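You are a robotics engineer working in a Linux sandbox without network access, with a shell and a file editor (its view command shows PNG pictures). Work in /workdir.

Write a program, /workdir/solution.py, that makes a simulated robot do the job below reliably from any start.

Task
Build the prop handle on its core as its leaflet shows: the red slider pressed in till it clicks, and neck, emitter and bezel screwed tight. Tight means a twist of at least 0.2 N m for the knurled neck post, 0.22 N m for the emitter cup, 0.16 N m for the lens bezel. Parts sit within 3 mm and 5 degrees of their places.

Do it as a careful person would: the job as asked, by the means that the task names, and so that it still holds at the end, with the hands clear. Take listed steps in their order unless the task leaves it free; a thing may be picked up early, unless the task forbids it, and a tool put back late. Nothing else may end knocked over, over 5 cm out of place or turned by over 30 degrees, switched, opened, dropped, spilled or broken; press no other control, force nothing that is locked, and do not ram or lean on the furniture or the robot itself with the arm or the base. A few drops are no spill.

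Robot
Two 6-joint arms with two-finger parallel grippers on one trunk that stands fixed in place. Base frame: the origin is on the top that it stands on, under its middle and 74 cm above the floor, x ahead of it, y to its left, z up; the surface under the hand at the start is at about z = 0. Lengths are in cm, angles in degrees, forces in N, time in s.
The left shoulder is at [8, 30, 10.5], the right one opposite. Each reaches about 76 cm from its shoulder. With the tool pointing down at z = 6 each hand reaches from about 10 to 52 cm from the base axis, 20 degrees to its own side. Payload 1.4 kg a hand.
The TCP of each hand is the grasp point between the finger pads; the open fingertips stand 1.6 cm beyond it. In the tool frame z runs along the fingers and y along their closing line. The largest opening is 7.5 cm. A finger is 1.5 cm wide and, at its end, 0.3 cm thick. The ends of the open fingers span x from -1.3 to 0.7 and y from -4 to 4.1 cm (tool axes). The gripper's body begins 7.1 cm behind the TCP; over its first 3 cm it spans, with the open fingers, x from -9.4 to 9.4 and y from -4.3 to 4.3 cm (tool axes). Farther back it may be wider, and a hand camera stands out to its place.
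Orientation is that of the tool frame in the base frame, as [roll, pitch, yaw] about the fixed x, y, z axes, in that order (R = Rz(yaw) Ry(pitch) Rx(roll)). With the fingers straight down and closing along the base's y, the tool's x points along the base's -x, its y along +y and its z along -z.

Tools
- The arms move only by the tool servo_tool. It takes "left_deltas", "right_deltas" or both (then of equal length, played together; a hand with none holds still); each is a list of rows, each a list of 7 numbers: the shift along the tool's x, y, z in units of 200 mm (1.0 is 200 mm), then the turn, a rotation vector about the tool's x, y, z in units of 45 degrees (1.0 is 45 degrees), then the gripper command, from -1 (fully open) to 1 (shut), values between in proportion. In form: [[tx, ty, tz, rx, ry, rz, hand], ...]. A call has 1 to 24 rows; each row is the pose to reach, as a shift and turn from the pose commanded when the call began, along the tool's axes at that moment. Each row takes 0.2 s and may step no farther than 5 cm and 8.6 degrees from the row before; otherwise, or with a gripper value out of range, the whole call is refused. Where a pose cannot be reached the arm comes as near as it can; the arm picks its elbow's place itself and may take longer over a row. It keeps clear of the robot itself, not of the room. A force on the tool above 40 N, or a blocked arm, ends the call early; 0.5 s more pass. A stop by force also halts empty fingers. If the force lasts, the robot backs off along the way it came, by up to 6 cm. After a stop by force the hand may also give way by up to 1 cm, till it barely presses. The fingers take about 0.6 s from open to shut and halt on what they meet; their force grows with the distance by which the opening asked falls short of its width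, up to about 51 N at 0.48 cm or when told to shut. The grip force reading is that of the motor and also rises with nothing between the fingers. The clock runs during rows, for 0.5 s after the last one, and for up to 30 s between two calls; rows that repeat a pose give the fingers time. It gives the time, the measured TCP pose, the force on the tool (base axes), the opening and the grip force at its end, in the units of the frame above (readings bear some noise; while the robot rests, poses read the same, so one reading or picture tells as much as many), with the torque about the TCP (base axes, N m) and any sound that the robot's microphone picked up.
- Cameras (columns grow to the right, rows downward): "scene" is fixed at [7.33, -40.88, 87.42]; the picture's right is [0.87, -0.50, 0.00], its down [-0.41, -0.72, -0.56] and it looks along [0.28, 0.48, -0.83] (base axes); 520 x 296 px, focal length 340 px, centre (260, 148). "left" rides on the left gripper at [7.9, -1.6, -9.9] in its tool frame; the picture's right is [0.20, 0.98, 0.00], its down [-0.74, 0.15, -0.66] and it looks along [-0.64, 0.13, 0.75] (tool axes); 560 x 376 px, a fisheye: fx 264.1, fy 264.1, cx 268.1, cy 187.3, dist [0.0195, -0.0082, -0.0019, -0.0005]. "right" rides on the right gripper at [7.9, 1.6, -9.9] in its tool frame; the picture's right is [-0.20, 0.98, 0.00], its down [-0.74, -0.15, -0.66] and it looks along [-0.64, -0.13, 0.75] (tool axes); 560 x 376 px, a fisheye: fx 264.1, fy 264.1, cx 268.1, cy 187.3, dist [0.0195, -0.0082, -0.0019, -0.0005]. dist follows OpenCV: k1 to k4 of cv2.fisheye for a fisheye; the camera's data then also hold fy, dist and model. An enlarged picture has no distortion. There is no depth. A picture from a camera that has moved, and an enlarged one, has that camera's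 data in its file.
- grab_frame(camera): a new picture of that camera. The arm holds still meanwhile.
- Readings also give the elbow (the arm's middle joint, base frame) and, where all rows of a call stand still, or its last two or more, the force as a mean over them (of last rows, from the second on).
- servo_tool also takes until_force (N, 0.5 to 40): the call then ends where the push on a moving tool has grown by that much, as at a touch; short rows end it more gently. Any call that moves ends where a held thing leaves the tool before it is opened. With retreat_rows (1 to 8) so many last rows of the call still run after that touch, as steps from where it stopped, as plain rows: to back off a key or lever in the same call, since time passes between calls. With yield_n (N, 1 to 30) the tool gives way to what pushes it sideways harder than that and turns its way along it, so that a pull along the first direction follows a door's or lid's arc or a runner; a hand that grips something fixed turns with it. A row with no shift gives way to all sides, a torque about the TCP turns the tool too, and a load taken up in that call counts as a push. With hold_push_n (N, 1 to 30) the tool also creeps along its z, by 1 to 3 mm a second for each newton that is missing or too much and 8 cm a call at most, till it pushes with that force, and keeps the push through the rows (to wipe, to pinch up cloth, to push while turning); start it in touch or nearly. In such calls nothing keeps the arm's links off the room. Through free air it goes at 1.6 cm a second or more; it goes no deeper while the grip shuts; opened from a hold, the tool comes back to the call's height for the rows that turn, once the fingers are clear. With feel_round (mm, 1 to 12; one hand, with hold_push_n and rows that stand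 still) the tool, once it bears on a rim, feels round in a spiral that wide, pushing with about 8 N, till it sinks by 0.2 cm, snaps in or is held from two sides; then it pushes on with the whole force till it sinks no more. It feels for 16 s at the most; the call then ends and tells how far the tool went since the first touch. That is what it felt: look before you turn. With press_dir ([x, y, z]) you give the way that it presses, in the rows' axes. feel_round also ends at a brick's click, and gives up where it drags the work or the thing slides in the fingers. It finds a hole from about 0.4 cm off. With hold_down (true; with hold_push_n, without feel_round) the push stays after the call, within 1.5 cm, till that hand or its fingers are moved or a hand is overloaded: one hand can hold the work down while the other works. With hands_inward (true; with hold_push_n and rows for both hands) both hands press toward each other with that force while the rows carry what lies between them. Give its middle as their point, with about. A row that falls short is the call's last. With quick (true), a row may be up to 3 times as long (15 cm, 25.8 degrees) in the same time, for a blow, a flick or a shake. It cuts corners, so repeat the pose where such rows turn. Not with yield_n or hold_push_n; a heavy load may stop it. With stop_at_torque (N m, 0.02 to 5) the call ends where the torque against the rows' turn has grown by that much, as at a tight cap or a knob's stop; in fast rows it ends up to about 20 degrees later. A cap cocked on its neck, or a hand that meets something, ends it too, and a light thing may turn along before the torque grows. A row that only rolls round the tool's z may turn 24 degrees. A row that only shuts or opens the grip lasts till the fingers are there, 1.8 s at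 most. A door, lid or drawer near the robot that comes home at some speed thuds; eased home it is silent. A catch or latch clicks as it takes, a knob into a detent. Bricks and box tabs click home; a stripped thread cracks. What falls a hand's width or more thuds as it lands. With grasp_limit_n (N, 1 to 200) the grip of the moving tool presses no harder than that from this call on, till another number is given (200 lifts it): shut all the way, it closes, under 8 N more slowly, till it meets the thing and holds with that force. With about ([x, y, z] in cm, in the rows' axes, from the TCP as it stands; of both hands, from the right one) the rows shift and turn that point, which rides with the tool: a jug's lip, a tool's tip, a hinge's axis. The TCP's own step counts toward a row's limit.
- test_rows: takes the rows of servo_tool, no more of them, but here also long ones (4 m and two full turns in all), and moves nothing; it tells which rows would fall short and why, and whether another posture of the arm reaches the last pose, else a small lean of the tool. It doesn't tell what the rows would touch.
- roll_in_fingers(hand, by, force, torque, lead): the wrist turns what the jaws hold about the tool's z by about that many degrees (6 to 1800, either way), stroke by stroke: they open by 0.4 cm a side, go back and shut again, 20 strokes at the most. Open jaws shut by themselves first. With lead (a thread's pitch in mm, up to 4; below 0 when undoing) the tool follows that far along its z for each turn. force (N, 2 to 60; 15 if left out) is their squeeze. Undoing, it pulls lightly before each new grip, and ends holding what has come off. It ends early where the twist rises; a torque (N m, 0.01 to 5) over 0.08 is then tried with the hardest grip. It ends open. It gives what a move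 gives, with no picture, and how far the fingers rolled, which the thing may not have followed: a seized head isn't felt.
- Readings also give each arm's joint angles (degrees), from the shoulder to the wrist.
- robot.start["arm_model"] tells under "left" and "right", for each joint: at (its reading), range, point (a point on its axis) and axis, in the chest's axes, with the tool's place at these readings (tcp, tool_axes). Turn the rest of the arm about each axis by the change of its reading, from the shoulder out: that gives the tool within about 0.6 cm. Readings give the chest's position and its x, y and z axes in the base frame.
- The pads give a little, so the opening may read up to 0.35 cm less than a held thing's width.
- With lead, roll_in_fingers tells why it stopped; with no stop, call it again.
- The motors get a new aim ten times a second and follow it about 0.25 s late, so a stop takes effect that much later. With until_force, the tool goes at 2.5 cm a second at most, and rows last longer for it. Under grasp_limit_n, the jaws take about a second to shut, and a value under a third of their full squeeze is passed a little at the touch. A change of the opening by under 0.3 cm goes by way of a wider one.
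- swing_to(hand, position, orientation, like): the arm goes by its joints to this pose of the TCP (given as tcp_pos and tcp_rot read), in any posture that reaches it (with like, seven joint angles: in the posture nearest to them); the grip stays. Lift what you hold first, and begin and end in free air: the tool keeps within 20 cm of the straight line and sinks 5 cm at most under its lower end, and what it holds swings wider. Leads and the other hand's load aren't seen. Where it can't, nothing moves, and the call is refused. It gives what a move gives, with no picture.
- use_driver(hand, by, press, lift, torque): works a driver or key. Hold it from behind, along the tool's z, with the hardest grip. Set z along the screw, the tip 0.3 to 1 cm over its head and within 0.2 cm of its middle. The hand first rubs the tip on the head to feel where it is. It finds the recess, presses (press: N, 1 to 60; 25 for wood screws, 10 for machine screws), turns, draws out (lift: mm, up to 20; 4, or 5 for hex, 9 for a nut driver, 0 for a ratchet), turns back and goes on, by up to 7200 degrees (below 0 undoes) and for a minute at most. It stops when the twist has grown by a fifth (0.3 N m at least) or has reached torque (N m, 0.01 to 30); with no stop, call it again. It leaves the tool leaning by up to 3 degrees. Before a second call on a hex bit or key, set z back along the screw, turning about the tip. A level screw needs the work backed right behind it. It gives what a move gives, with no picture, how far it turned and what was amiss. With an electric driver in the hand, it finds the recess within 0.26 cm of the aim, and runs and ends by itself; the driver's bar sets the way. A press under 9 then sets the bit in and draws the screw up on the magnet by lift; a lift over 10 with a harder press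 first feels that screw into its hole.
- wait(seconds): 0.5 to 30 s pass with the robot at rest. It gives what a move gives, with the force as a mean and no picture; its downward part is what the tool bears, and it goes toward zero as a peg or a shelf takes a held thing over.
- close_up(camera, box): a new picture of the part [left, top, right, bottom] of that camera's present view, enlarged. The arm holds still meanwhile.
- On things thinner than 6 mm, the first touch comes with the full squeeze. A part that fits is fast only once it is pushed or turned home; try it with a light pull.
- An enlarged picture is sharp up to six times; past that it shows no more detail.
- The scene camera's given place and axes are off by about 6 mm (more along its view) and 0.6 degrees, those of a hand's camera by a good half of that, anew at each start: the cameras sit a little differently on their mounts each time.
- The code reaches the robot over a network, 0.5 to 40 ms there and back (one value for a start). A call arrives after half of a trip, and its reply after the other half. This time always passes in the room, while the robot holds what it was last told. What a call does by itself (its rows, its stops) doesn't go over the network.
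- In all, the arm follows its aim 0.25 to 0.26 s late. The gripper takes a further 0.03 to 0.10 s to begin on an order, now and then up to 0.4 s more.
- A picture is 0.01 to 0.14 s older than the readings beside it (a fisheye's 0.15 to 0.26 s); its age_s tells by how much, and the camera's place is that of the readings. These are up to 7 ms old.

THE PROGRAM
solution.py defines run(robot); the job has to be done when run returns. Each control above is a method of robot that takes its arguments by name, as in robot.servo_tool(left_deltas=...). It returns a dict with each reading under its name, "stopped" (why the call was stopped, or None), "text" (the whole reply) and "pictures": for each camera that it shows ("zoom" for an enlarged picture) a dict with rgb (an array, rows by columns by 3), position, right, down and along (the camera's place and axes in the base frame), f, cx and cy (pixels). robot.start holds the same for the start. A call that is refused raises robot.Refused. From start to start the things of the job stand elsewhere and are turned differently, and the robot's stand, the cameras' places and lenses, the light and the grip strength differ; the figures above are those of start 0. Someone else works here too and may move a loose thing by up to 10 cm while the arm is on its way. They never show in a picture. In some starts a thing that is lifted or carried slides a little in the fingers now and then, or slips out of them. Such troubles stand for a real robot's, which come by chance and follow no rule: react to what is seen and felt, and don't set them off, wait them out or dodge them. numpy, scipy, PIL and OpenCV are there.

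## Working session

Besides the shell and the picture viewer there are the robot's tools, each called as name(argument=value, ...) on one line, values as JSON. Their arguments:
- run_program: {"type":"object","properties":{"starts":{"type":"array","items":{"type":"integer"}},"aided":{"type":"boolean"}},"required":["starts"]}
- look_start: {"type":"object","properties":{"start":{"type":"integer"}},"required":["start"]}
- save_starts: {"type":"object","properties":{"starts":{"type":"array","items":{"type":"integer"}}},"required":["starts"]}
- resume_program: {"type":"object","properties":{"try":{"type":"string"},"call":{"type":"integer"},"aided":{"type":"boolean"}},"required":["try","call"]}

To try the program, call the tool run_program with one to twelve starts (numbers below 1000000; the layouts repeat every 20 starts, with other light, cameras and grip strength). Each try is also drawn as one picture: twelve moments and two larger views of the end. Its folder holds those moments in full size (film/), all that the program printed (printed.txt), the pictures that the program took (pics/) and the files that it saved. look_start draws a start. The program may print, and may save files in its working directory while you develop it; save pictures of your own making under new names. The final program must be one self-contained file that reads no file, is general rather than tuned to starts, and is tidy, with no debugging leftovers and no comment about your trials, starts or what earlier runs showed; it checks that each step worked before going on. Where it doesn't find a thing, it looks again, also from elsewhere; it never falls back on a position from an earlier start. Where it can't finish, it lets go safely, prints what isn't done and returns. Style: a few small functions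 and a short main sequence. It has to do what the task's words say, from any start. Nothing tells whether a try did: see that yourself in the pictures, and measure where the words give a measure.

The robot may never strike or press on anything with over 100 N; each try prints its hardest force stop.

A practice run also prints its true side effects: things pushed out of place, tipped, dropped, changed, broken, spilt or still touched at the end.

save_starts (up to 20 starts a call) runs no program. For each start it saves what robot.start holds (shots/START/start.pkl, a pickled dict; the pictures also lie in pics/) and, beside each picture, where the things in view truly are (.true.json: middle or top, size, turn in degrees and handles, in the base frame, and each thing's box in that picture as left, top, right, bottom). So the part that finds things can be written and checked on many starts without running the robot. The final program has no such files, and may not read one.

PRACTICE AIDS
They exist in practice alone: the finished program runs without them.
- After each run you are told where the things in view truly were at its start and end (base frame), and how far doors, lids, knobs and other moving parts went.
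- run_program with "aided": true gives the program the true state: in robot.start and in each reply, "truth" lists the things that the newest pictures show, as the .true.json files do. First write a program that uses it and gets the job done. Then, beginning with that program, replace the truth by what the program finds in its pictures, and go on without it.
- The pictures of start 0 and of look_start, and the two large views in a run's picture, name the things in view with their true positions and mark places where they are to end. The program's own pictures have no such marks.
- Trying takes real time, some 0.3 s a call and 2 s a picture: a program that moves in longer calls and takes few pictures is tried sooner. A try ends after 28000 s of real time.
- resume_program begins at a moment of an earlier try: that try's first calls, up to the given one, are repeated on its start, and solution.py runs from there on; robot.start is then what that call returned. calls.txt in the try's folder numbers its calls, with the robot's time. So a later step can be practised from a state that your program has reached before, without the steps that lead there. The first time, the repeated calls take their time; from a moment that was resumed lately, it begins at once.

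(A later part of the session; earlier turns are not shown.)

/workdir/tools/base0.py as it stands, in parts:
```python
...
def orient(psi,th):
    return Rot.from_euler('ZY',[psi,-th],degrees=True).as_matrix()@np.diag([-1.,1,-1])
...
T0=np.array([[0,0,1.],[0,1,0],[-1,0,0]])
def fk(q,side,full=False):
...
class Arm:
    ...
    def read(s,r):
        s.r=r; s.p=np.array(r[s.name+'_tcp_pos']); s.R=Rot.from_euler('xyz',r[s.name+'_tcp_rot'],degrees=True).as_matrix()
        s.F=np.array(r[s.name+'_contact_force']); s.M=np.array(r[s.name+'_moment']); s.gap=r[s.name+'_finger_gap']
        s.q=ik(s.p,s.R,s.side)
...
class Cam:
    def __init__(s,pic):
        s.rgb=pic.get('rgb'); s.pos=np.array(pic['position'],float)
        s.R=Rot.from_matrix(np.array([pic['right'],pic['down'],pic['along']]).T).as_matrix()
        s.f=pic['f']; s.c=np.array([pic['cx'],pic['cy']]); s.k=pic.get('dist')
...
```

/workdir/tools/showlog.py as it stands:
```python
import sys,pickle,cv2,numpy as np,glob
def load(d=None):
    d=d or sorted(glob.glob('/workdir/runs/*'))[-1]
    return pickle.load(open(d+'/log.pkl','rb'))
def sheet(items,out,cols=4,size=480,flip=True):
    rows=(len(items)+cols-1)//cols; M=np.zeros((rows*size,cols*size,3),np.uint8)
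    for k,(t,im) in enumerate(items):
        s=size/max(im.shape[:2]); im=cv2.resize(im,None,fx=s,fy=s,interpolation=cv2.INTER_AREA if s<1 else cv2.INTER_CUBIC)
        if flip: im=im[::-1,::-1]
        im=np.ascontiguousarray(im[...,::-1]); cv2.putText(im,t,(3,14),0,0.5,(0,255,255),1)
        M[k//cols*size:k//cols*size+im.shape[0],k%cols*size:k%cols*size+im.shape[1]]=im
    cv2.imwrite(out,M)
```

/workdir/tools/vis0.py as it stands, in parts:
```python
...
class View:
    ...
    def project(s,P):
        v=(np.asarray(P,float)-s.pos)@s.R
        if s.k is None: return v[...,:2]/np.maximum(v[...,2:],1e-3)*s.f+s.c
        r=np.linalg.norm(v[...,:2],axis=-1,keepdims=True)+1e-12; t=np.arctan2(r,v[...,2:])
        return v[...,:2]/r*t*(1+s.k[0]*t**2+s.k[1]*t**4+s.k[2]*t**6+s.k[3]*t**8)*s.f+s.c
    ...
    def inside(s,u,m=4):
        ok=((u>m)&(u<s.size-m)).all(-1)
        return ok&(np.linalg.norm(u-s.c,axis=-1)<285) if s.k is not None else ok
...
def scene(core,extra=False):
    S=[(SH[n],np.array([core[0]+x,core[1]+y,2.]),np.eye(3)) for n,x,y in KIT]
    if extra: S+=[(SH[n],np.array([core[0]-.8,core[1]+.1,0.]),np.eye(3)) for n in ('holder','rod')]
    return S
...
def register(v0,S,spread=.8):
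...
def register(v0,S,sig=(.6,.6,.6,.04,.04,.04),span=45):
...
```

View /workdir/v/a.png

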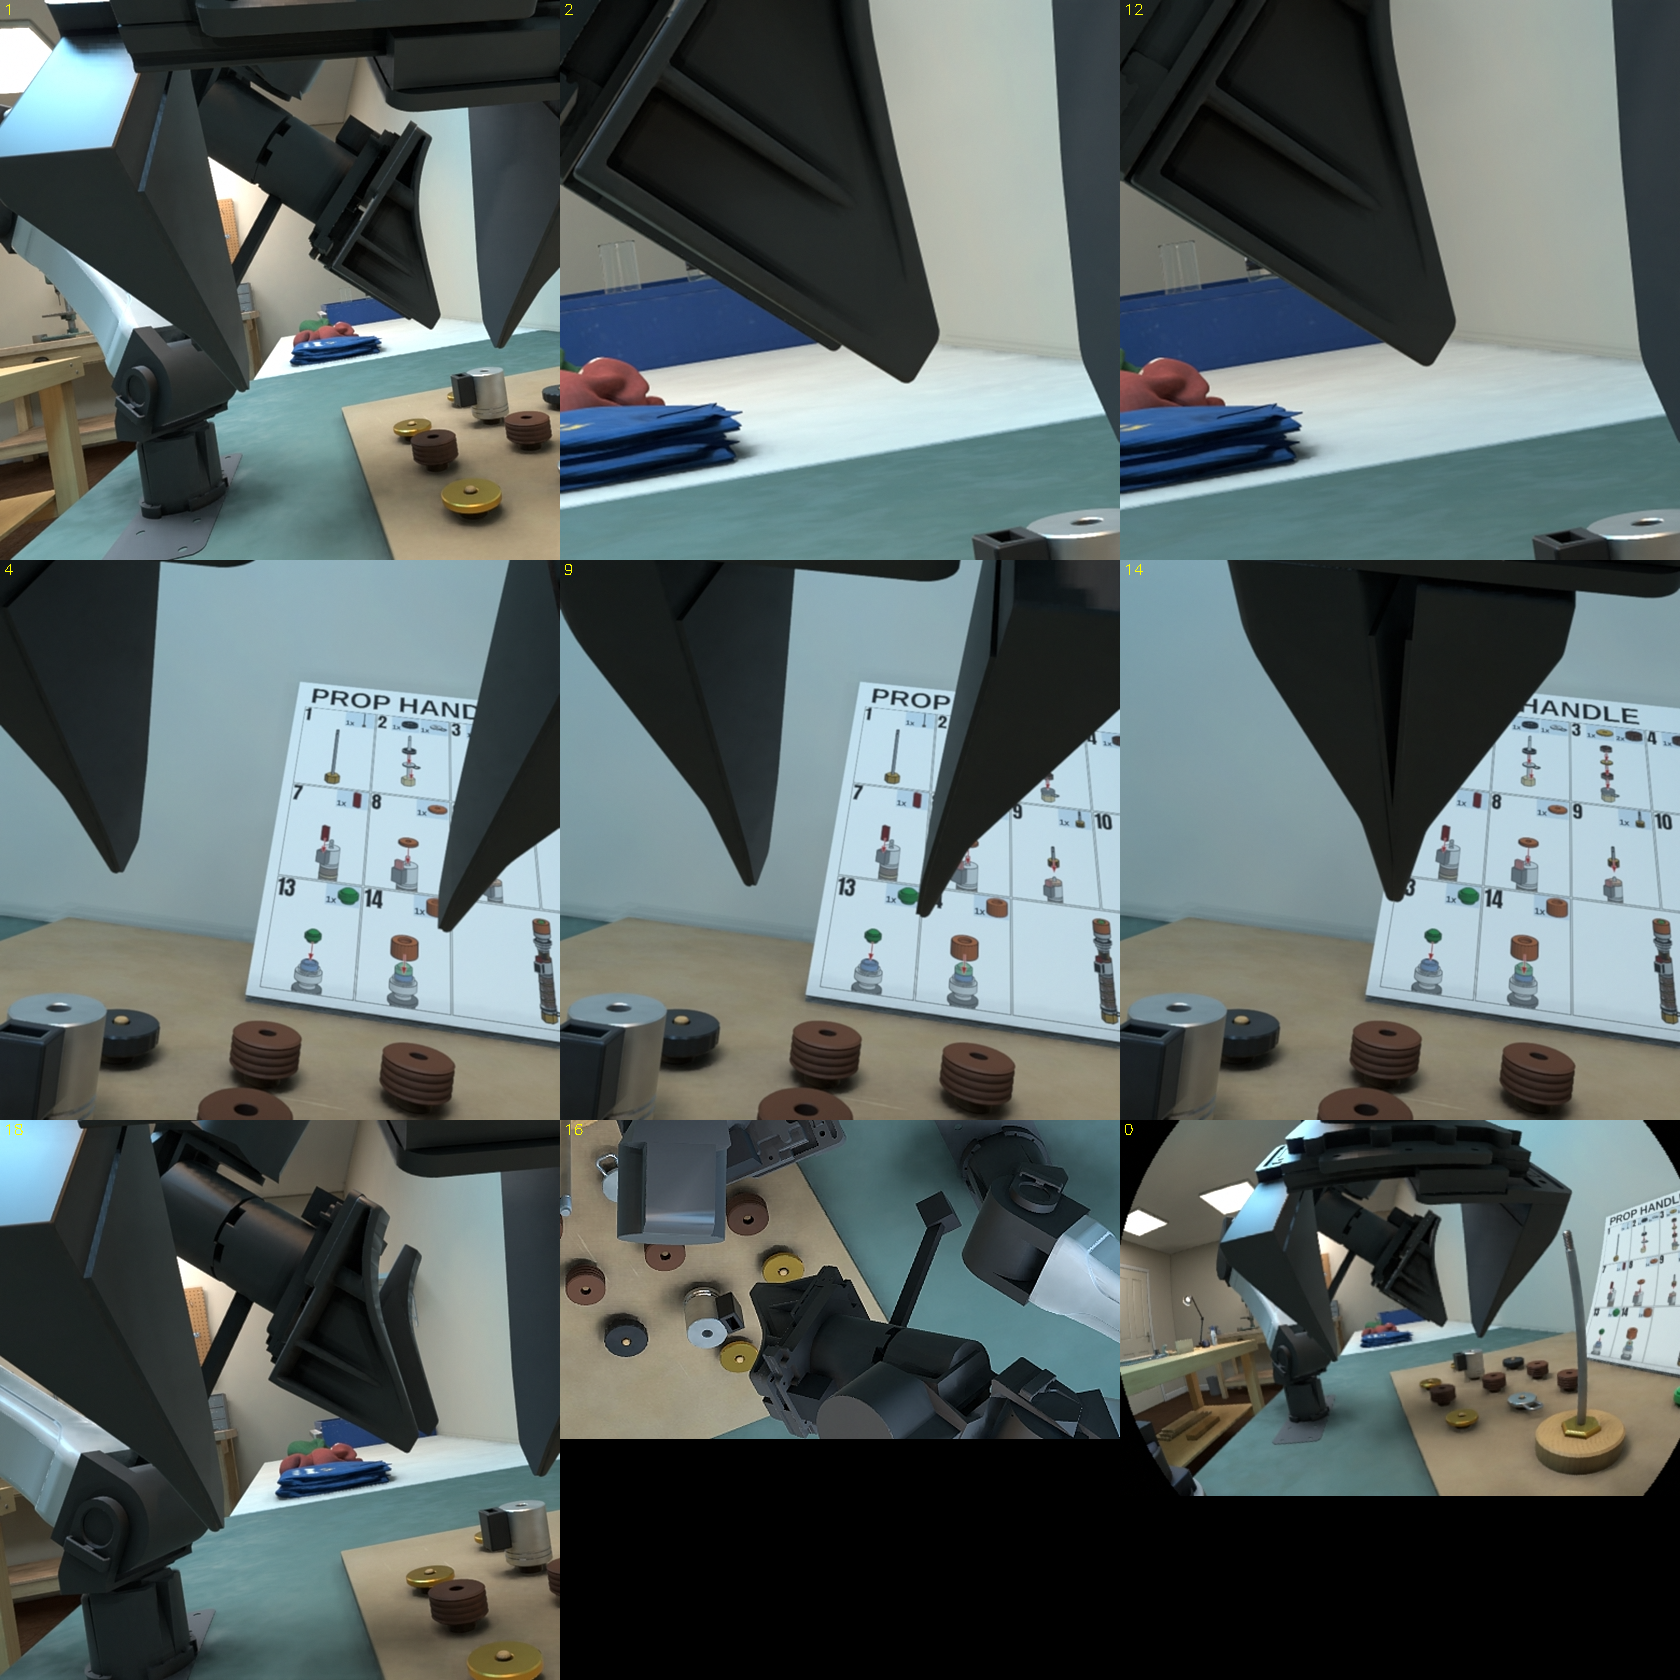

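```bash
cd /workdir; export OMP_NUM_THREADS=1 OPENBLAS_NUM_THREADS=1; cat > /tmp/g.py <<'E'
import sys; sys.path.insert(0,'tools')
from showlog import *; from vis0 import *
np.set_printoptions(precision=2,suppress=True)
ims=[]
for d in ('009_start4','009_start5'):
    L=[e for e in load('runs/'+d) if 'pic' in e]
    S=scene((34.3,4),True)
    def reg(i):
        v0=View(L[i]['pic']); q,v=register(v0,S); print(q,v.pos-v0.pos,Rot.from_matrix(v.R@v0.R.T).as_rotvec(degrees=True)); return v0,v
    r0,r=reg(10); l0,l=reg(13)
    rd=[e for e in load('runs/'+d) if e.get('arm')=='left'][-2]['r']
    p=np.array(rd['left_tcp_pos']); R=Rot.from_euler('xyz',rd['left_tcp_rot'],degrees=True).as_matrix()
    D=l.R@l0.R.T; p=l.pos+D@(p-l0.pos); R=D@R
    out=None
    s=30; zz,xx=np.meshgrid(np.arange(-20*s,4*s)/s,np.arange(-13*s,12*s)/s)
    P=p+xx[...,None]*R[:,0]+zz[...,None]*R[:,2]
    for i in (10,11,12):
        v=View(L[i]['pic']); v.R=r.R@r0.R.T@v.R; v.pos=r.pos
        u=v.project(P).astype(np.float32); im=cv2.remap(v.rgb,u[...,0],u[...,1],cv2.INTER_CUBIC); ok=v.inside(u)
        out=im if out is None else np.where(ok[...,None],im,out)
    out=(255*(out/255.)**.6).astype(np.uint8)
    for z in range(-20,4,2): cv2.line(out,((z+20)*s,0),((z+20)*s,2000),(255,255,0),1); cv2.putText(out,str(z),((z+20)*s,12),0,.4,(255,0,0))
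    for x in range(-12,12,2): cv2.line(out,(0,(x+13)*s),(2000,(x+13)*s),(255,255,0),1); cv2.putText(out,str(x),(0,(x+13)*s),0,.4,(255,0,0))
    ims.append(out)
cv2.imwrite('v/a.png',np.hstack(ims)[...,::-1])
E
python3 /tmp/g.py
```

```text
0.3911376995045906 [-0.19 -1.5  -0.45] [-1.06  2.19 -0.88]
0.6578075448049734 [ 0.52 -0.39  0.12] [-1.53 -1.87  0.32]
0.636902512193289 [ 0.33 -0.24 -0.04] [-4.48 -1.09  0.09]
0.6211671408551614 [-0.47 -0.23  0.1 ] [-1.39  0.81  0.29]
```

View /workdir/v/a.png

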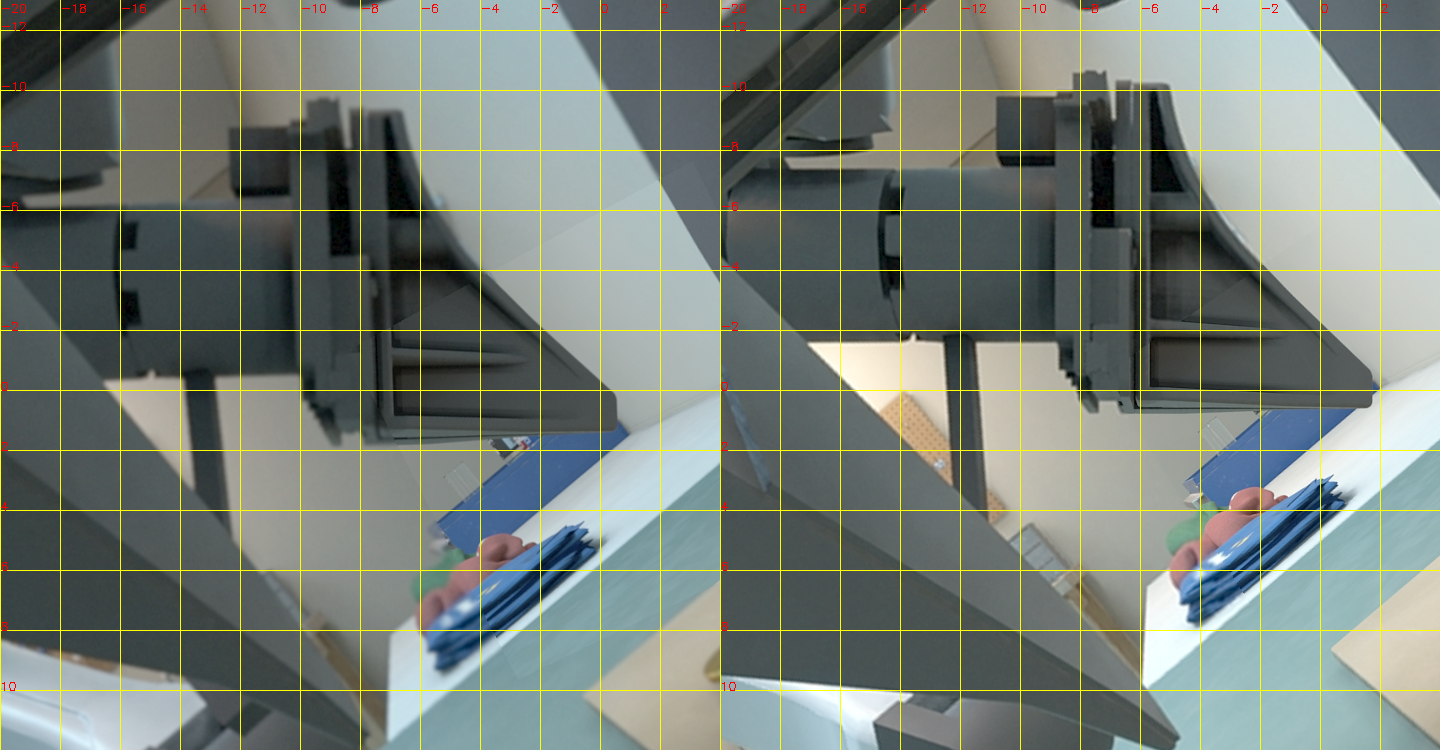

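```bash
mkdir -p /workdir/src && cd /workdir/src && cat > a_geom.py <<'E'
"""Builds the prop handle on its core, as its leaflet shows.

The hands' cameras are fitted to the kit, which also calibrates the arms. Every part is then measured in
the fingers against its seat, from two sides, before it goes on. Units: cm, degrees, N (twists: radians).
"""
import copy
from functools import lru_cache

import cv2
import numpy as np
from scipy.spatial import ConvexHull
from scipy.spatial.transform import Rotation

UP = np.array([0., 0., 1.])


class Trouble(Exception):
    """A step has not worked."""


# ---------------------------------------------------------------- poses

def unit(v):
    return v / (np.linalg.norm(v, axis=-1, keepdims=True) + 1e-12)


def rotv(v):
    return Rotation.from_rotvec(v).as_matrix()


def rot(axis, degrees):
    """Rotation about the x (0), y (1) or z (2) axis."""
    c, s, i, j = np.cos(np.radians(degrees)), np.sin(np.radians(degrees)), (axis + 1) % 3, (axis + 2) % 3
    R = np.eye(3)
    R[i, i], R[i, j], R[j, i], R[j, j] = c, -s, s, c
    return R


def pose(p=(0, 0, 0), R=np.eye(3)):
    T = np.eye(4)
    T[:3, :3], T[:3, 3] = R, p
    return T


def inv(T):
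    return pose(-T[:3, 3] @ T[:3, :3], T[:3, :3].T)


def apply(T, points):
    return np.asarray(points, float) @ T[:3, :3].T + T[:3, 3]


def raised(T, dz):
    return pose(dz * UP) @ T


def twist(x, origin):
    """The motion that turns by x[3:] about origin and shifts by x[:3]."""
    R = rotv(x[3:])
    return pose(origin + x[:3] - R @ origin, R)


def twist_between(A, B, origin=None):
    """The twist about origin (A's own, if none is given) that carries pose A to pose B."""
    D, origin = B @ inv(A), A[:3, 3] if origin is None else origin
    return np.r_[apply(D, origin) - origin, Rotation.from_matrix(D[:3, :3]).as_rotvec()]


def angle(u, v):
    return np.degrees(np.arccos(np.clip(unit(u) @ unit(v), -1, 1)))


def wrapped(degrees):
    return (degrees + 180) % 360 - 180


def spread(shift, turn):
    """Covariance of a twist, from standard deviations in cm and degrees."""
    return np.diag(np.r_[np.ones(3) * shift, np.ones(3) * np.radians(turn)] ** 2 + 1e-10)


# ---------------------------------------------------------------- shapes

class Lathe:
    """A solid of revolution about z. Its profile of (radius, height) runs from the foot outward and up."""
    CELL = .02

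    def __init__(self, *profile):
        self.profile = np.array(profile, float)
        steps = np.diff(self.profile, axis=0)
        self.lengths, self.normals = np.linalg.norm(steps, axis=1), unit(steps)[:, ::-1] * [1, -1]
        self.radius, self.top = self.profile.max(0)
        self.foot = self.profile[:, 1].min()
        cells = np.round((self.profile - [0, self.foot - .1]) / self.CELL).astype(np.int32)
        self.mask = cv2.erode(cv2.fillPoly(np.zeros(cells.max(0)[::-1] + 6, np.uint8), [cells], 1), np.ones((3, 3)))

    def edges(self, eye, step):
        """Points and tangents of the rims and flanks that face the eye."""
        points, tangents = [np.zeros((0, 3))], [np.zeros((0, 3))]
        for i, (r, z) in enumerate(self.profile[1:-1]):
            a = np.linspace(0, 2 * np.pi, max(8, int(2 * np.pi * r / step)), endpoint=False)
            out = np.c_[np.cos(a), np.sin(a)]
            facing = np.c_[out @ eye[:2] - r, np.full(len(a), eye[2] - z)] @ self.normals[i:i + 2].T > 0
            crease = self.lengths[i:i + 2].min() > .19 and self.normals[i] @ self.normals[i + 1] < .8
            out = out[facing.any(1) if crease else facing[:, 0] != facing[:, 1]]
            points.append(np.c_[r * out, np.full(len(out), z)])
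            tangents.append(np.c_[-out[:, 1], out[:, 0], np.zeros(len(out))])
        for i in np.flatnonzero((self.normals[:, 0] > .1) & (self.lengths > .19)):
            (r, z), (nr, nz), n = self.profile[i], self.normals[i], max(1, int(self.lengths[i] / step))
            cosine = (nr * r + nz * (z - eye[2])) / (nr * np.hypot(*eye[:2]) + 1e-9)
            rz = np.linspace(*self.profile[i:i + 2], 2 * n + 1)[1::2]
            for sign in (-1, 1) if abs(cosine) < 1 else ():
                a = np.arctan2(eye[1], eye[0]) + sign * np.arccos(cosine)
                points.append(np.c_[rz[:, 0] * np.cos(a), rz[:, 0] * np.sin(a), rz[:, 1]])
                tangents.append(np.tile([-nz * np.cos(a), -nz * np.sin(a), nr], (n, 1)))
        return np.concatenate(points), np.concatenate(tangents)

    def hides(self, points, eye):
        d = unit(eye - points)
        a, b = (d[:, :2] ** 2).sum(1) + 1e-9, (points[:, :2] * d[:, :2]).sum(1)
        root = np.sqrt(np.maximum(b * b - a * ((points[:, :2] ** 2).sum(1) - self.radius ** 2), 0))
        ends = np.sort(([self.foot, self.top] - points[:, 2:]) / (d[:, 2:] + 1e-9), axis=1)
        near = np.maximum(np.maximum((-b - root) / a, ends[:, 0]), .05)
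        far = np.minimum(np.minimum((-b + root) / a, ends[:, 1]), np.linalg.norm(eye - points, axis=1))
        hidden = far > near
        q = points[hidden, None] + d[hidden, None] * np.linspace(near[hidden], far[hidden], 24).T[..., None]
        cells = np.stack([q[..., 2] - self.foot + .1, np.hypot(q[..., 0], q[..., 1])], -1) / self.CELL
        cells = np.clip(np.round(cells).astype(int), 0, np.array(self.mask.shape) - 1)
        hidden[hidden] = self.mask[cells[..., 0], cells[..., 1]].any(1)
        return hidden

    def distance(self, points):
        """Distance from the enclosing cylinder."""
        side = np.hypot(points[..., 0], points[..., 1]) - self.radius
        end = np.maximum(self.foot - points[..., 2], points[..., 2] - self.top)
        return np.hypot(side.clip(0), end.clip(0)) + np.maximum(side, end).clip(None, 0)


class Hull:
    """The convex solid round some corners. A hollow one only shows its edges and hides nothing."""

    def __init__(self, corners, hollow=False):
        self.corners, self.hollow = np.array(corners, float), hollow
        hull = ConvexHull(self.corners)
        self.planes = hull.equations
        self.creases = [(f, g, np.delete(hull.simplices[f], k)) for f, others in enumerate(hull.neighbors)
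                        for k, g in enumerate(others) if f < g and self.planes[f, :3] @ self.planes[g, :3] < .9999]

    def edges(self, eye, step):
        points, tangents = [np.zeros((0, 3))], [np.zeros((0, 3))]
        facing = self.planes[:, :3] @ eye + self.planes[:, 3] > 0
        for f, g, ends in self.creases:
            if facing[f] != facing[g] or facing[f] and self.planes[f, :3] @ self.planes[g, :3] < .6:
                a, b = self.corners[ends]
                n = max(1, int(np.linalg.norm(b - a) / step))
                points.append(np.linspace(a, b, 2 * n + 1)[1::2])
                tangents.append(np.tile(unit(b - a), (n, 1)))
        return np.concatenate(points), np.concatenate(tangents)

    def hides(self, points, eye):
        depth = -(points @ self.planes[:, :3].T + self.planes[:, 3]) - .01
        rate = (eye - points) @ self.planes[:, :3].T + 1e-12
        near = np.where(rate < 0, depth / rate, 0).max(1).clip(0)
        return (np.where(rate > 0, depth / rate, 1).min(1).clip(None, 1) > near) & (not self.hollow)

    def distance(self, points):
        return (points @ self.planes[:, :3].T + self.planes[:, 3]).max(-1)


def block(xs, ys, zs, hollow=False):
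    return Hull([(x, y, z) for x in xs for y in ys for z in zs], hollow)


class Body:
    """Some shapes at a pose."""

    def __init__(self, name, shapes, T):
        self.name, self.shapes, self.T = name, shapes, T

    @property
    def p(self):
        return self.T[:3, 3]

    def at(self, T):
        return Body(self.name, self.shapes, T)

    def distance(self, points):
        local = apply(inv(self.T), points)
        return np.min([shape.distance(local) for shape in self.shapes], 0)


E
cat > b_vision.py <<'E'
# ---------------------------------------------------------------- fitting shapes to pictures

class View:
    """A picture, its camera's pose T and its colour gradients."""

    def __init__(self, picture, T=None):
        axes = np.array([picture[k] for k in ('right', 'down', 'along')]).T
        self.T = pose(picture['position'], Rotation.from_matrix(axes).as_matrix()) if T is None else T
        self.rgb, self.f, self.dist = picture['rgb'], picture['f'], picture.get('dist')
        self.centre, self.size = np.array([picture['cx'], picture['cy']]) - .5, np.array(self.rgb.shape[1::-1])
        self.tones = np.sqrt(self.rgb.astype(np.float32) / 255 + .02)
        self.gradients = self.slopes(self.tones, .8 if self.dist is not None else 1.2)

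    @staticmethod
    def slopes(tones, blur):
        smooth = cv2.GaussianBlur(tones, (0, 0), blur)
        return cv2.Sobel(smooth, cv2.CV_32F, 1, 0) / 8, cv2.Sobel(smooth, cv2.CV_32F, 0, 1) / 8

    def edge_field(self, shrink):
        """Edge strength times cosine and sine of twice the edge's direction, in a smaller picture."""
        gx, gy = self.slopes(cv2.resize(self.tones, None, fx=1 / shrink, fy=1 / shrink, interpolation=cv2.INTER_AREA), .8)
        xx, yy, xy = (gx * gx).sum(2), (gy * gy).sum(2), (gx * gy).sum(2)
        return np.dstack([xx - yy, 2 * xy]) / (xx + yy + .012 ** 2)[..., None]

    @property
    def eye(self):
        return self.T[:3, 3]

    def bend(self, t):
        return 1 + sum(k * t ** (2 * i + 2) for i, k in enumerate(self.dist))

    def project(self, points):
        v = (np.asarray(points, float) - self.eye) @ self.T[:3, :3]
        if self.dist is None:
            return v[..., :2] / np.maximum(v[..., 2:], 1e-3) * self.f + self.centre
        t = np.arctan2(np.linalg.norm(v[..., :2], axis=-1, keepdims=True), v[..., 2:]).clip(0, 1.6)
        return unit(v[..., :2]) * t * self.bend(t) * self.f + self.centre

    def ray(self, pixels):
        d = (np.asarray(pixels, float) - self.centre) / self.f
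        if self.dist is None:
            return unit(np.concatenate([d, np.ones_like(d[..., :1])], -1)) @ self.T[:3, :3].T
        t = r = np.linalg.norm(d, axis=-1, keepdims=True)
        for _ in range(6):
            t = r / self.bend(t)
        return np.concatenate([unit(d) * np.sin(t), np.cos(t)], -1) @ self.T[:3, :3].T

    def shows(self, points, margin=4):
        u = self.project(points)
        inside = ((u > margin) & (u < self.size - margin)).all(-1)
        return inside if self.dist is None else inside & (np.linalg.norm(u - self.centre, axis=-1) < 1.05 * self.f)


def sample(image, pixels):
    grid = pixels.reshape(-1, pixels.shape[-2], 2).astype(np.float32)
    return cv2.remap(image, grid[..., 0], grid[..., 1], cv2.INTER_LINEAR).reshape(*pixels.shape[:-1], -1)


def unhidden(view, points, bodies):
    keep = view.shows(points)
    for body in bodies:
        local = inv(body.T)
        for shape in body.shapes:
            keep[keep] = ~shape.hides(apply(local, points[keep]), apply(local, view.eye))
    return keep


def outline(view, bodies, blockers=(), spacing=3):
    """The bodies' visible edges: points, pixels, normals in the picture, and the index of the body."""
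    rows = [np.zeros((0, 7))]
    for i, body in enumerate(bodies):
        eye = apply(inv(body.T), view.eye)
        for shape in body.shapes:
            points, tangents = shape.edges(eye, spacing * np.linalg.norm(eye) / view.f)
            rows.append(np.c_[apply(body.T, points), tangents @ body.T[:3, :3].T, np.full(len(points), i)])
    rows = np.concatenate(rows)
    rows = rows[unhidden(view, rows[:, :3], [*bodies, *blockers])]
    pixels = view.project(rows[:, :3])
    along = unit(view.project(rows[:, :3] + .01 * rows[:, 3:6]) - pixels)
    return rows[:, :3], pixels, along[:, ::-1] * [-1, 1], rows[:, 6].astype(int)


def nearest_edges(view, pixels, normals, reach):
    """How far along each normal the picture has an edge, and how clear it is (0 to 1)."""
    steps = np.arange(-reach - .5, reach + .51, .5)
    gx, gy = (sample(g, pixels[:, None] + normals[:, None] * steps[:, None]) for g in view.gradients)
    nx, ny = normals[:, None, :1], normals[:, None, 1:]
    across, along = np.linalg.norm(gx * nx + gy * ny, axis=-1), np.linalg.norm(gx * ny - gy * nx, axis=-1)
    middle = across[:, 1:-1]
    peak = (middle >= across[:, :-2]) & (middle > across[:, 2:]) & (middle > 1.5 * along[:, 1:-1])
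    i, j = np.arange(len(pixels)), (peak * middle / (middle + .015) * np.exp(-(steps[1:-1] / reach) ** 2)).argmax(1)
    a, b, c = across[i, j], across[i, j + 1], across[i, j + 2]
    return steps[j + 1] + peak[i, j] * .25 * (a - c) / np.minimum(a - 2 * b + c, -1e-9), peak[i, j] * b * b / (b * b + .01 ** 2)


class Fit:
    """The twist x about origin, of prior covariance C, that lays some bodies on their edges in some views.

    It gives the motion, what the edges tell about x (information), and the share of edges found (scores, score).
    """

    def __init__(self, views, bodies, origin, C, blockers=(), guesses=3):
        self.views, self.bodies, self.origin, self.C, self.blockers = views, bodies, origin, C, blockers
        self.stiffness = np.linalg.inv(C)
        starts, reach = self.search(guesses)
        trials = [self.refine(x, (reach, reach * .7, reach * .5), 6) for x in starts]
        best = max(trials, key=lambda trial: trial[2] - .002 * trial[0] @ self.stiffness @ trial[0])
        self.x, self.information, self.score, self.scores = self.refine(best[0], (max(3, reach / 2), 3, 2.5), 3)
        self.motion = twist(self.x, origin)

    def moved(self, x):
        return [body.at(twist(x, self.origin) @ body.T) for body in self.bodies]

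    def shift_maps(self, view, root):
        """For each body in a view: its middle, the picture's shrink, and how well it matches at each shift."""
        points, pixels, normals, index = outline(view, self.bodies, self.blockers)
        if len(points) < 12:
            return []
        strays = [view.project(apply(twist(x, self.origin), points)) - pixels for x in root.T]
        stray = 3 * np.sqrt(np.square(strays).sum(0)).max(1).mean()
        shrink = int(np.clip(np.ceil(max(stray / 45, view.f / np.linalg.norm(points - view.eye, axis=1).mean() / 25)), 1, 5))
        span = int(np.clip(stray / shrink, 4, 60))
        field = cv2.GaussianBlur(view.edge_field(shrink), (0, 0), 1.)
        field = np.pad(field.transpose(2, 0, 1), ((0, 0), (span, span + 1), (span, span + 1)))
        cells = np.round((pixels + .5) / shrink - .5).astype(int)
        weights = np.c_[normals[:, 0] ** 2 - normals[:, 1] ** 2, 2 * normals[:, 0] * normals[:, 1]].astype(np.float32)
        maps = []
        for i in np.flatnonzero(np.bincount(index) > 8):
            own = np.flatnonzero(index == i)[::shrink]
            total = sum(a * field[0, y:y + 2 * span + 1, x:x + 2 * span + 1] + b * field[1, y:y + 2 * span + 1, x:x + 2 * span + 1]
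                        for (x, y), (a, b) in zip(cells[own], weights[own]))
            maps.append((view, points[own].mean(0), shrink, (total / (len(own) + 8)).clip(0) ** 2))
        return maps

    def search(self, guesses):
        """A random search over the prior that narrows step by step; gives some distinct good twists."""
        root, random = np.linalg.cholesky(self.C), np.random.default_rng(0)
        maps = [m for view in self.views for m in self.shift_maps(view, root)]
        if not maps:
            return [np.zeros(6)], 4
        z = random.normal(size=(8000, 6)) * 1.3
        widest = max(len(m[3]) for m in maps) / 90
        for k, slack in enumerate((7, 5, 3, 2, 1, 1, 0)):
            slack, x, shifts = int(slack * widest + .5), z @ root.T, []
            turns, score = rotv(x[:, 3:]), -.004 * (z ** 2).sum(1) * np.sqrt(len(maps))
            for view, middle, shrink, match in maps:
                shifts.append((view.project(turns @ (middle - self.origin) + self.origin + x[:, :3]) - view.project(middle)) / shrink)
                match = cv2.GaussianBlur(cv2.dilate(match, np.ones((2 * slack + 1,) * 2)), (0, 0), .3 + slack / 2)
                score += sample(match, shifts[-1][None] + len(match) // 2)[0, :, 0]
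            order = np.argsort(-score)[:200]
            x, shifts = x[order], np.concatenate(shifts, 1)[order]
            z = np.r_[z[order], np.repeat(z[order], 15, 0) + random.normal(size=(3000, 6)) * .4 * .72 ** k]
        chosen = []
        for i in range(len(x)):
            if len(chosen) < guesses and all(np.abs(shifts[i] - shifts[j]).max() > 3 for j in chosen):
                chosen.append(i)
        return x[chosen], 2 + 2 * max(m[2] for m in maps)

    def refine(self, x, reaches, spacing):
        """Robust least squares on the distances to the nearest edges."""
        for reach in reaches:
            rows = [np.zeros((0, 9))]
            for view in self.views:
                points, pixels, normals, index = outline(view, self.moved(x), self.blockers, spacing)
                if len(points):
                    g = np.stack([((view.project(points + 1e-3 * e) - pixels) * normals).sum(1) for e in np.eye(3)], 1) / 1e-3
                    lever = np.cross(points - self.origin - x[:3], g)
                    rows.append(np.column_stack([g, lever, *nearest_edges(view, pixels, normals, max(reach, 2)), index]))
            rows = np.concatenate(rows)
            J, offset, clear, index, step = rows[:, :6], rows[:, 6], rows[:, 7], rows[:, 8].astype(int), np.zeros(6)
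            for _ in range(5):
                weight = clear / (1 + ((offset - J @ step) / (max(reach, 2) / 3)) ** 2) ** 2 * spacing / 12
                information = J.T @ (J * weight[:, None])
                step = np.linalg.solve(information + self.stiffness, J.T @ (weight * offset) - self.stiffness @ x)
            x = x + step
        found, n = clear * (np.abs(offset - J @ step) < 1.2), len(self.bodies)
        return x, information, found.sum() / (len(found) + 5), np.bincount(index, found, n) / (np.bincount(index, None, n) + 5)


E
cat > c_arm.py <<'E'
# ---------------------------------------------------------------- the arms

LIMITS = np.array([[-148, -88, 2, -88, 2, -118], [173, 118, 175, 88, 178, 118]], float)
SHOULDER, UPPER_ARM, FOREARM, WRIST, HAND = (6, 30, 10.5), 26.4, (24.5, 0, 6), 7.39, (4.4, 0, 16.64)
MASSES = np.array([1.5, 1., .45, .4, .7])
OPEN = 7.5


def leaning(heading, lean):
    """The hand's orientation with its fingers leaning away from straight down, toward heading."""
    return rot(2, heading) @ rot(1, 180 - lean)


def forward(q, side):
    """The TCP's pose, and a point and the axis of each joint."""
    turret = rot(2, -side * q[0])
    base = np.array(SHOULDER) * [1, side, 1]
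    shoulder = base + turret @ [2, 0, 0]
    elbow = shoulder + turret @ rot(1, q[1]) @ [0, 0, UPPER_ARM]
    knuckle = elbow + turret @ rot(1, q[1] + q[2] - 90) @ FOREARM
    pitched = turret @ rot(1, q[1] + q[2] + q[3] - 90)
    wrist = knuckle + pitched @ [WRIST, 0, 0]
    R = pitched @ rot(2, side * (q[4] - 90)) @ rot(0, -side * q[5]) @ rot(1, 90)
    axes = [-side * UP, turret[:, 1], turret[:, 1], turret[:, 1], side * pitched[:, 2], -side * R[:, 2]]
    return pose(wrist + R @ HAND, R), np.array([base, shoulder, elbow, knuckle, wrist, wrist]), np.array(axes)


def inverse(T, side):
    """The joint angles for a pose of the TCP; far beyond the limits where the arm is too short."""
    w = T[:3, 3] - T[:3, :3] @ HAND - np.array(SHOULDER) * [1, side, 1]
    azimuth = np.degrees(np.arctan2(w[1], w[0]))
    R = rot(2, -azimuth) @ T[:3, :3]
    pitch = wrapped(np.degrees(np.arctan2(-R[2, 2], R[0, 2])) - 90) + 90
    yaw = np.degrees(np.arcsin(np.clip(R[1, 2], -1, 1)))
    roll = (rot(1, pitch) @ rot(2, yaw)).T @ R[:, 1]
    x, _, z = rot(2, -azimuth) @ w - [2, 0, 0] - rot(1, pitch) @ [WRIST, 0, 0]
    forearm = np.linalg.norm(FOREARM)
    cosine = (x * x + z * z - UPPER_ARM ** 2 - forearm ** 2) / (2 * UPPER_ARM * forearm)
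    if abs(cosine) > 1:
        return np.full(6, 999.)
    bend = np.arccos(cosine)
    q2 = np.degrees(np.arctan2(x, z) - np.arctan2(forearm * np.sin(bend), UPPER_ARM + forearm * np.cos(bend)))
    q3 = np.degrees(bend + np.arctan2(FOREARM[2], FOREARM[0]))
    return np.array([-side * azimuth, q2, q3, pitch - q2 - q3 + 90, 90 + side * yaw,
                     -side * np.degrees(np.arctan2(roll[2], roll[1]))])


def gravity(q, side):
    """The torque of the arm's weight on each joint."""
    T, points, axes = forward(q, side)
    masses = [*(points[1:4] + points[2:5]) / 2, points[4] + 2 * T[:3, 2], apply(T, [-3.5, 0, -9])]
    levers = (np.array(masses)[None] - points[:, None]) * (np.triu(np.ones((6, 5)), -1) * MASSES)[..., None]
    return -.0981 * (np.cross(levers.sum(1), UP) * axes).sum(1)


class Calibration:
    """A Kalman filter on how an arm differs from its readings.

    Its state: each joint's offset, sag under load and play, the camera's seat, and the kit's offset from the arm.
    """
    MEAN = np.r_[np.zeros(6), 0, .07, .15, .8, 1.5, .2, .2, .15, .15, .3, .3, .5, np.zeros(9)]
    SIGMA = np.r_[1.5, 2, 2, 2, 2, 2.5, .01, .05, .15, .5, 1, .2, .12, .12, .1, .15, .2, .4,
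                  .35, .35, .35, np.radians([.4, .4, .4]), 1, 1, .1]
    REST = np.array([.12, .1, .1, .2, .2, .3])

    def __init__(self, side, lens):
        self.side, self.lens, self.x, self.C = side, lens, self.MEAN.copy(), np.diag(self.SIGMA ** 2)

    def error(self, q, play, x=None):
        x = self.x if x is None else x
        return x[:6] + x[6:12] * gravity(q, self.side) - x[12:18] * play

    def tool(self, q, play, x=None):
        x = self.x if x is None else x
        return pose(x[24:]) @ forward(q + self.error(q, play, x), self.side)[0]

    def seat(self, x=None):
        """The camera's displacement on the hand."""
        return twist((self.x if x is None else x)[18:24], self.lens)

    def aim(self, T, play):
        """The joint angles to ask for, so that the TCP truly comes to T."""
        q = inverse(pose(-self.x[24:]) @ T, self.side)
        return q - self.error(q - self.x[:6], play)

    def camera_errors(self, q, play):
        """How the camera's twist depends on the state, and the covariance of what the state leaves unexplained."""
        def camera(x):
            return self.tool(q, play, x) @ self.seat(x) @ pose(self.lens)
        here = camera(self.x)
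        J = np.array([twist_between(here, camera(self.x + 1e-4 * e)) / 1e-4 for e in np.eye(len(self.x))]).T
        return J, J[:, :6] * self.REST ** 2 @ J[:, :6].T + spread(.03, .05)

    def update(self, J, rest, measured):
        gain = self.C @ J.T @ np.linalg.inv(J @ self.C @ J.T + rest)
        self.x, self.C = self.x + gain @ measured, self.C - gain @ J @ self.C


@lru_cache(None)
def finger(sign):
    """A finger's shape, with its pad at y = 0."""
    corners = [(.58, 0, 1.6), (-.6, 0, 1.6), (.58, .25, 1.6), (-.6, .25, 1.6), (.6, .15, -6), (-7.5, .15, -6),
               (.6, 3, -6), (-7.5, 3, -6)]
    return Hull(np.array(corners) * [1, sign, 1])


class Arm:
    """One arm. Poses are true ones, in the frame of the kit as the cameras see it."""

    def __init__(self, robot, name):
        self.robot, self.name, self.side = robot, name, 1 if name == 'left' else -1
        self.opening, self.play = OPEN, np.zeros(6)
        self.read(robot.start)
        self.commanded = self.reading
        self.fisheye = View(robot.start['pictures'][name])
        self.mount = inv(self.reading) @ self.fisheye.T
        self.model = Calibration(self.side, self.mount[:3, 3])

    def read(self, reply):
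        R = Rotation.from_euler('xyz', reply[self.name + '_tcp_rot'], degrees=True).as_matrix()
        self.reading = pose(reply[self.name + '_tcp_pos'], R)
        self.q, self.gap = inverse(self.reading, self.side), reply[self.name + '_finger_gap']
        self.force, self.moment = np.array(reply[self.name + '_contact_force']), np.array(reply[self.name + '_moment'])

    @property
    def T(self):
        return self.model.tool(self.q, self.play)

    @property
    def target(self):
        return self.model.tool(inverse(self.commanded, self.side), self.play)

    def room(self, T):
        """How many degrees the joint that is nearest to a limit has left at this pose."""
        q = self.model.aim(T, 0)
        return min((q - LIMITS[0]).min(), (LIMITS[1] - q).min(), q[2] - 25)

    def servo(self, commands, **options):
        """Plays poses as the motors read them; gives the last reply."""
        for first in range(0, len(commands), 24):
            batch = commands[first:first + 24]
            steps = [twist_between(np.eye(4), inv(self.commanded) @ T) for T in batch]
            rows = [[*map(float, x[:3] / 20), *map(float, np.degrees(x[3:]) / 45), 1 - 2 * self.opening / OPEN] for x in steps]
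            reply = self.robot.servo_tool(**{self.name + '_deltas': rows}, **options)
            before = self.q
            self.read(reply)
            passed = [] if reply['stopped'] else [inverse(T, self.side) for T in batch]
            for change in np.diff([before, *passed] if passed else [before, self.q], axis=0):
                self.play = np.clip(self.play + change / .7, -1, 1)
            self.commanded = self.reading if reply['stopped'] else batch[-1]
            if reply['stopped']:
                break
        return reply

    def follow(self, poses, step=4., turn=7., rest=0, **options):
        """Moves through poses along straight lines, in rows of at most step cm and turn degrees."""
        commands, here = [self.commanded], self.target
        for T in poses:
            x = twist_between(here, T)
            n = int(np.ceil(max(np.linalg.norm(x[:3]) / step, np.degrees(np.linalg.norm(x[3:])) / turn, 1e-3)))
            for k in range(1, n + 1):
                commands.append(forward(self.model.aim(twist(x * k / n, here[:3, 3]) @ here, self.play), self.side)[0])
            here = T
        return self.servo(commands[1:] + commands[-1:] * rest, **options)

    def grip(self, opening, **options):
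        self.opening = float(np.clip(opening, 0, OPEN))
        return self.servo([self.commanded], **options)

    def fingers(self, T=None, gap=None):
        T, gap = self.T if T is None else T, self.gap if gap is None else gap
        return [Body('finger', [finger(sign)], T @ pose((0, sign * gap / 2, 0))) for sign in (-1, 1)]

    def look(self, point=None, radius=0.):
        """A view from the hand's camera: the whole of it, or enlarged to radius cm round a point."""
        seated = self.T @ self.model.seat()
        if point is None:
            return View(self.robot.grab_frame(camera=self.name)['pictures'][self.name], seated @ self.mount)
        self.fisheye.T = seated @ self.mount
        half = np.clip(self.fisheye.f * np.arctan2(radius, np.linalg.norm(point - self.fisheye.eye)), 36, 180)
        middle = np.clip(self.fisheye.project(point), half, self.fisheye.size - half)
        box = [int(v) for v in (*(middle - half), *(middle + half))]
        view = View(self.robot.close_up(camera=self.name, box=box)['pictures']['zoom'])
        view.T = seated @ pose(self.mount[:3, 3], self.reading[:3, :3].T @ view.T[:3, :3])
        return view

    def register(self, view, bodies, blockers=(), enough=.4):
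        """Fits a view to bodies whose places are known, and learns from it. Gives the fit if it is good."""
        J, rest = self.model.camera_errors(self.q, self.play)
        fit = Fit([view], bodies, view.eye, J @ self.model.C @ J.T + rest, blockers)
        if fit.score < enough:
            return None
        noise = np.linalg.inv(fit.information + 1e-3 * fit.stiffness)
        self.model.update(J, rest + noise, -(fit.x + noise @ fit.stiffness @ fit.x))
        view.T = inv(fit.motion) @ view.T
        return fit


E
cat > d_kit.py <<'E'
# ---------------------------------------------------------------- the kit

def ring(radius, height, chamfer=.06, hole=.45):
    return Lathe((hole, 0), (radius - chamfer, 0), (radius, chamfer), (radius, height - chamfer),
                 (radius - chamfer, height), (hole, height), (hole, 0))


def fin(radius):
    return Lathe((.45, 0), (.85, 0), (.85, .2), (radius - .05, .2), (radius, .25), (radius, .7), (radius - .05, .75),
                 (.85, .75), (.85, 1), (.45, 1), (.45, 0))


SHAPES = {
    'belt ring': [ring(1.65, .5)],
    'collar': [ring(1.9, 1)],
    'leather ring': [ring(1.65, 1.6, .1)],
    'brass spacer': [ring(1.7, .5, .08)],
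    'housing': [ring(1.65, 4.2), block((-3.15, -1.3), (-1.1, 1.1), (1.1, 4.2))],
    'slider': [block((-.35, .35), (-.7, .7), (0, 3.6))],
    'copper ring': [ring(1.65, .7, .15)],
    'neck': [Lathe((0, 0), (1.35, 0), (1.35, 1.6), (.4, 1.6), (.4, 5.7), (.3, 5.8), (0, 5.8))],
    'small fin': [fin(1.5)],
    'medium fin': [fin(1.9)],
    'large fin': [fin(2.3)],
    'cup': [Lathe((0, 0), (1.3, 0), (1.3, .6), (2.1, 1.25), (2.1, 2.5), (1.7, 2.5), (1.7, 3.2), (1.42, 3.2), (1.42, 1.8), (0, 1.8))],
    'holder': [Lathe((0, 1.2), (4, 1.2), (4, 3.1), (3.8, 3.3), (0, 3.3))],
    'rod': [Lathe((0, 4), (.4, 4), (.4, 18.9), (.3, 19.05), (0, 19.05))],
}
PEGS = [('belt ring', 0, 11), ('collar', 7.8, 26), ('leather ring', -7.8, 18.5), ('leather ring', 7.8, 11),
        ('leather ring', 0, 18.5), ('leather ring', 7.8, 18.5), ('brass spacer', 0, 33.5), ('brass spacer', -7.8, 26),
        ('brass spacer', -7.8, 11), ('housing', 0, 26), ('copper ring', -7.8, -26.6), ('small fin', -7.8, -11),
        ('medium fin', 7.8, -26.6), ('large fin', 0, -11), ('neck', 0, -18.8), ('cup', 7.8, -18.8)]


def body(name, p):
    return Body(name, SHAPES[name], pose(p))


def kit_at(x, y):
    return [body(name, (x + dx, y + dy, 2)) for name, dx, dy in PEGS] + [body(n, (x - .8, y + .1, 0)) for n in ('holder', 'rod')]


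E
cat > ../tools/dbg.py <<'E'

# ======== development hooks
import pickle, time, os
np.set_printoptions(precision=2,suppress=True,linewidth=200)
LOG=[]; NFIT=[0]; TAG=['']; NCALL=[0]
def draw(view,bodies,blockers=(),col=(255,0,255),im=None,scale=1):
    if im is None: im=cv2.resize(view.rgb,None,fx=scale,fy=scale,interpolation=cv2.INTER_CUBIC)
    for u in outline(view,bodies,blockers,5/scale)[1]: cv2.circle(im,tuple(np.round(((u+.5)*scale-.5)*16).astype(int)),10,col,-1,shift=4)
    return im
def slim(v):
    w=copy.copy(v); w.rgb=cv2.imencode('.png',v.rgb)[1]; w.tones=w.gradients=None; return w.__dict__
def bslim(bs): return [(b.name,b.T.copy()) for b in bs]
_init=Fit.__init__
def _fit(self,views,bodies,origin,C,blockers=(),*a,**k):
    t=time.process_time(); _init(self,views,bodies,origin,C,blockers,*a,**k)
    if OFFLINE: return
    os.makedirs('fits',exist_ok=True); n=NFIT[0]; NFIT[0]+=1
    ims=[draw(v,self.moved(self.x),blockers) for v in views]; h=max(i.shape[0] for i in ims)
    im=np.hstack([np.pad(i if i.shape[0]==296 else i[::-1,::-1],((0,h-i.shape[0]),(0,0),(0,0))) for i in ims])[...,::-1].copy()
    name=bodies[0].name if len(bodies)==1 else f'{len(bodies)} bodies'
    cv2.putText(im,f'{n} c{NCALL[0]} {TAG[0]} {name} s={self.score:.2f}',(3,14),0,.5,(0,255,255),1); cv2.imwrite(f'fits/{n:03d}.jpg',im)
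    pickle.dump(dict(views=[slim(v) for v in views],bodies=bslim(bodies),origin=origin,C=C,blockers=bslim(blockers),x=self.x,score=self.score),open(f'fits/{n:03d}.pkl','wb'))
    TRACE(f'fit {n} {name} s={self.score:.2f} x={self.x[:3]} {np.degrees(self.x[3:])} cpu {time.process_time()-t:.1f}')
Fit.__init__=_fit
OFFLINE=False
def TRACE(*a):
    with open('trace.txt','a') as f: print(f'[{NCALL[0]}]',*a,file=f)
def say(*a): print(*a); TRACE(*a)
class Spy:
    def __init__(s,robot): s.robot=robot; s.start=robot.start; s.Refused=robot.Refused; s.last=robot.start; s.truth={}
    def __getattr__(s,k):
        f=getattr(s.robot,k)
        def g(**kw):
            NCALL[0]+=1; r=f(**kw)
            if r.get('truth'): s.truth=r['truth']
            if 'time' in r and 'left_tcp_pos' in r:
                s.last=r; n='left' if 'left_deltas' in kw or kw.get('hand')=='left' else 'right'
                extra=[l for l in r['text'].split('\n') if not l.startswith(('left_','right_','time','chest'))]
                TRACE(k,n[0],len(kw.get(n+'_deltas',())),{a:b for a,b in kw.items() if 'deltas' not in a} or '','t',r['time'],'p',r[n+'_tcp_pos'],'F',r[n+'_contact_force'],'M',r[n+'_moment'],'gap',r[n+'_finger_gap'],r[n+'_finger_force'],'|',r['stopped'] or '',' '.join(extra)[:400])
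            return r
        return g
def save(): pickle.dump(LOG,open('log.pkl','wb'))
E
cat > ../tools/build.sh <<'E'
#!/bin/bash
# usage: build.sh [experiment.py]
cd /workdir; cat src/*.py tools/dbg.py > tools/lib.py; cat tools/lib.py $1 > solution.py; python3 -m py_compile solution.py
E
chmod +x ../tools/build.sh; mkdir -p ../exp; cat > ../exp/cal.py <<'E'
def run(robot):
    robot=Spy(robot); rng=np.random.default_rng(1); kit=kit_at(34.3,4)
    for name,s in (('left',1),('right',-1)):
        A=Arm(robot,name); home=pose([30,28*s,16],leaning(-10*s,30)); A.follow([home],rest=2)
        for g in (7.5,3.5,0,7.5):
            A.grip(g); A.servo([A.commanded]*2); v=A.look(apply(A.T,[0,0,0]),max(2.5,g*.75)); LOG.append(dict(kind='finger',arm=name,gap=A.gap,view=slim(v),T=A.T@A.model.seat()))
        n=0
        while n<24:
            p=np.array([rng.uniform(22,38),4+s*rng.uniform(12,32),rng.uniform(9,24)]); T=pose(p,leaning(-s*rng.uniform(-30,70),rng.uniform(-10,45)))
            if A.room(T)<5 or inverse(T,s)[2]<35: continue
            A.fisheye.T=T@A.mount; eye=A.fisheye.eye; w=p-T[:3,:3]@HAND
            if abs(eye[1]-4)<7 or abs(w[1]-4)<12 or w[1]<-42 or eye[1]<-45: continue
            P=np.array([b.p for b in kit]); near=A.fisheye.shows(P,20)&(np.linalg.norm(P-eye,axis=1)<32)
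            if near.sum()<(6 if s>0 else 4): continue
            n+=1; A.follow([T],rest=3); v=A.look(); T0=v.T.copy(); q,play=A.q.copy(),A.play.copy(); hist=None
            fit=A.register(v,kit,A.fingers())
            LOG.append(dict(kind='cal',arm=name,q=q,play=play,mount=A.mount,T0=T0,view=slim(v),ok=fit is not None,H=fit and fit.information,F=A.force,M=A.moment,cmd=A.commanded))
        say(name,A.model.x)
        A.follow([home])
    save()
E
cd /workdir; tools/build.sh exp/cal.py; export OMP_NUM_THREADS=1 OPENBLAS_NUM_THREADS=1; python3 - <<'E'
import sys; sys.path.insert(0,'tools')
import lib; from lib import *; lib.OFFLINE=True
import base0
rng=np.random.default_rng(0)
for s in (1,-1):
    q=np.array([20,30,70,40,70,30.]); T=forward(q,s)[0]; p,R=base0.fk(q,s); print(np.abs(T-pose(p,R)).max(),inverse(T,s),gravity(q,s))
print(np.abs(leaning(30,20)-base0.orient(30,20)).max())
st=pickle.load(open('shots/4/start.pkl','rb'))
class Rb: start=st
A=Arm(Rb,'left'); v=View(st['pictures']['left'],A.T@A.mount); t=time.time(); f=A.register(v,kit_at(34.3,4),A.fingers()); print(time.time()-t,f.score,f.x,f.scores,A.model.x)
im=draw(v,kit_at(34.3,4),A.fingers(),scale=2); im=draw(View(st['pictures']['left'],A.T@A.mount),A.fingers(),col=(0,255,0),im=im,scale=2); cv2.imwrite('v/a.png',im[::-1,::-1,::-1])
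E
```

```text
8.881784197001252e-15 [20. 30. 70. 40. 70. 30.] [-0.   10.27  6.    0.93  0.18 -0.03]
8.881784197001252e-15 [20. 30. 70. 40. 70. 30.] [-0.   10.27  6.    0.93  0.18 -0.03]
2.220446049250313e-16
0.1893167495727539 0.7445770835942095 [-0.   -0.14  0.81  0.    0.07  0.  ] [0.59 0.8  0.   0.57 0.58 0.66 0.88 0.   0.   0.68 0.   0.   0.   0.   0.   0.   0.27 0.  ] [-0.08 -0.15 -0.31 -3.26 -0.11 -0.12  0.    0.07  0.14  0.81  1.5   0.2   0.2   0.15  0.15  0.3   0.3   0.5   0.08  0.01  0.22  0.   -0.   -0.   -0.73  0.08 -0.02]
```

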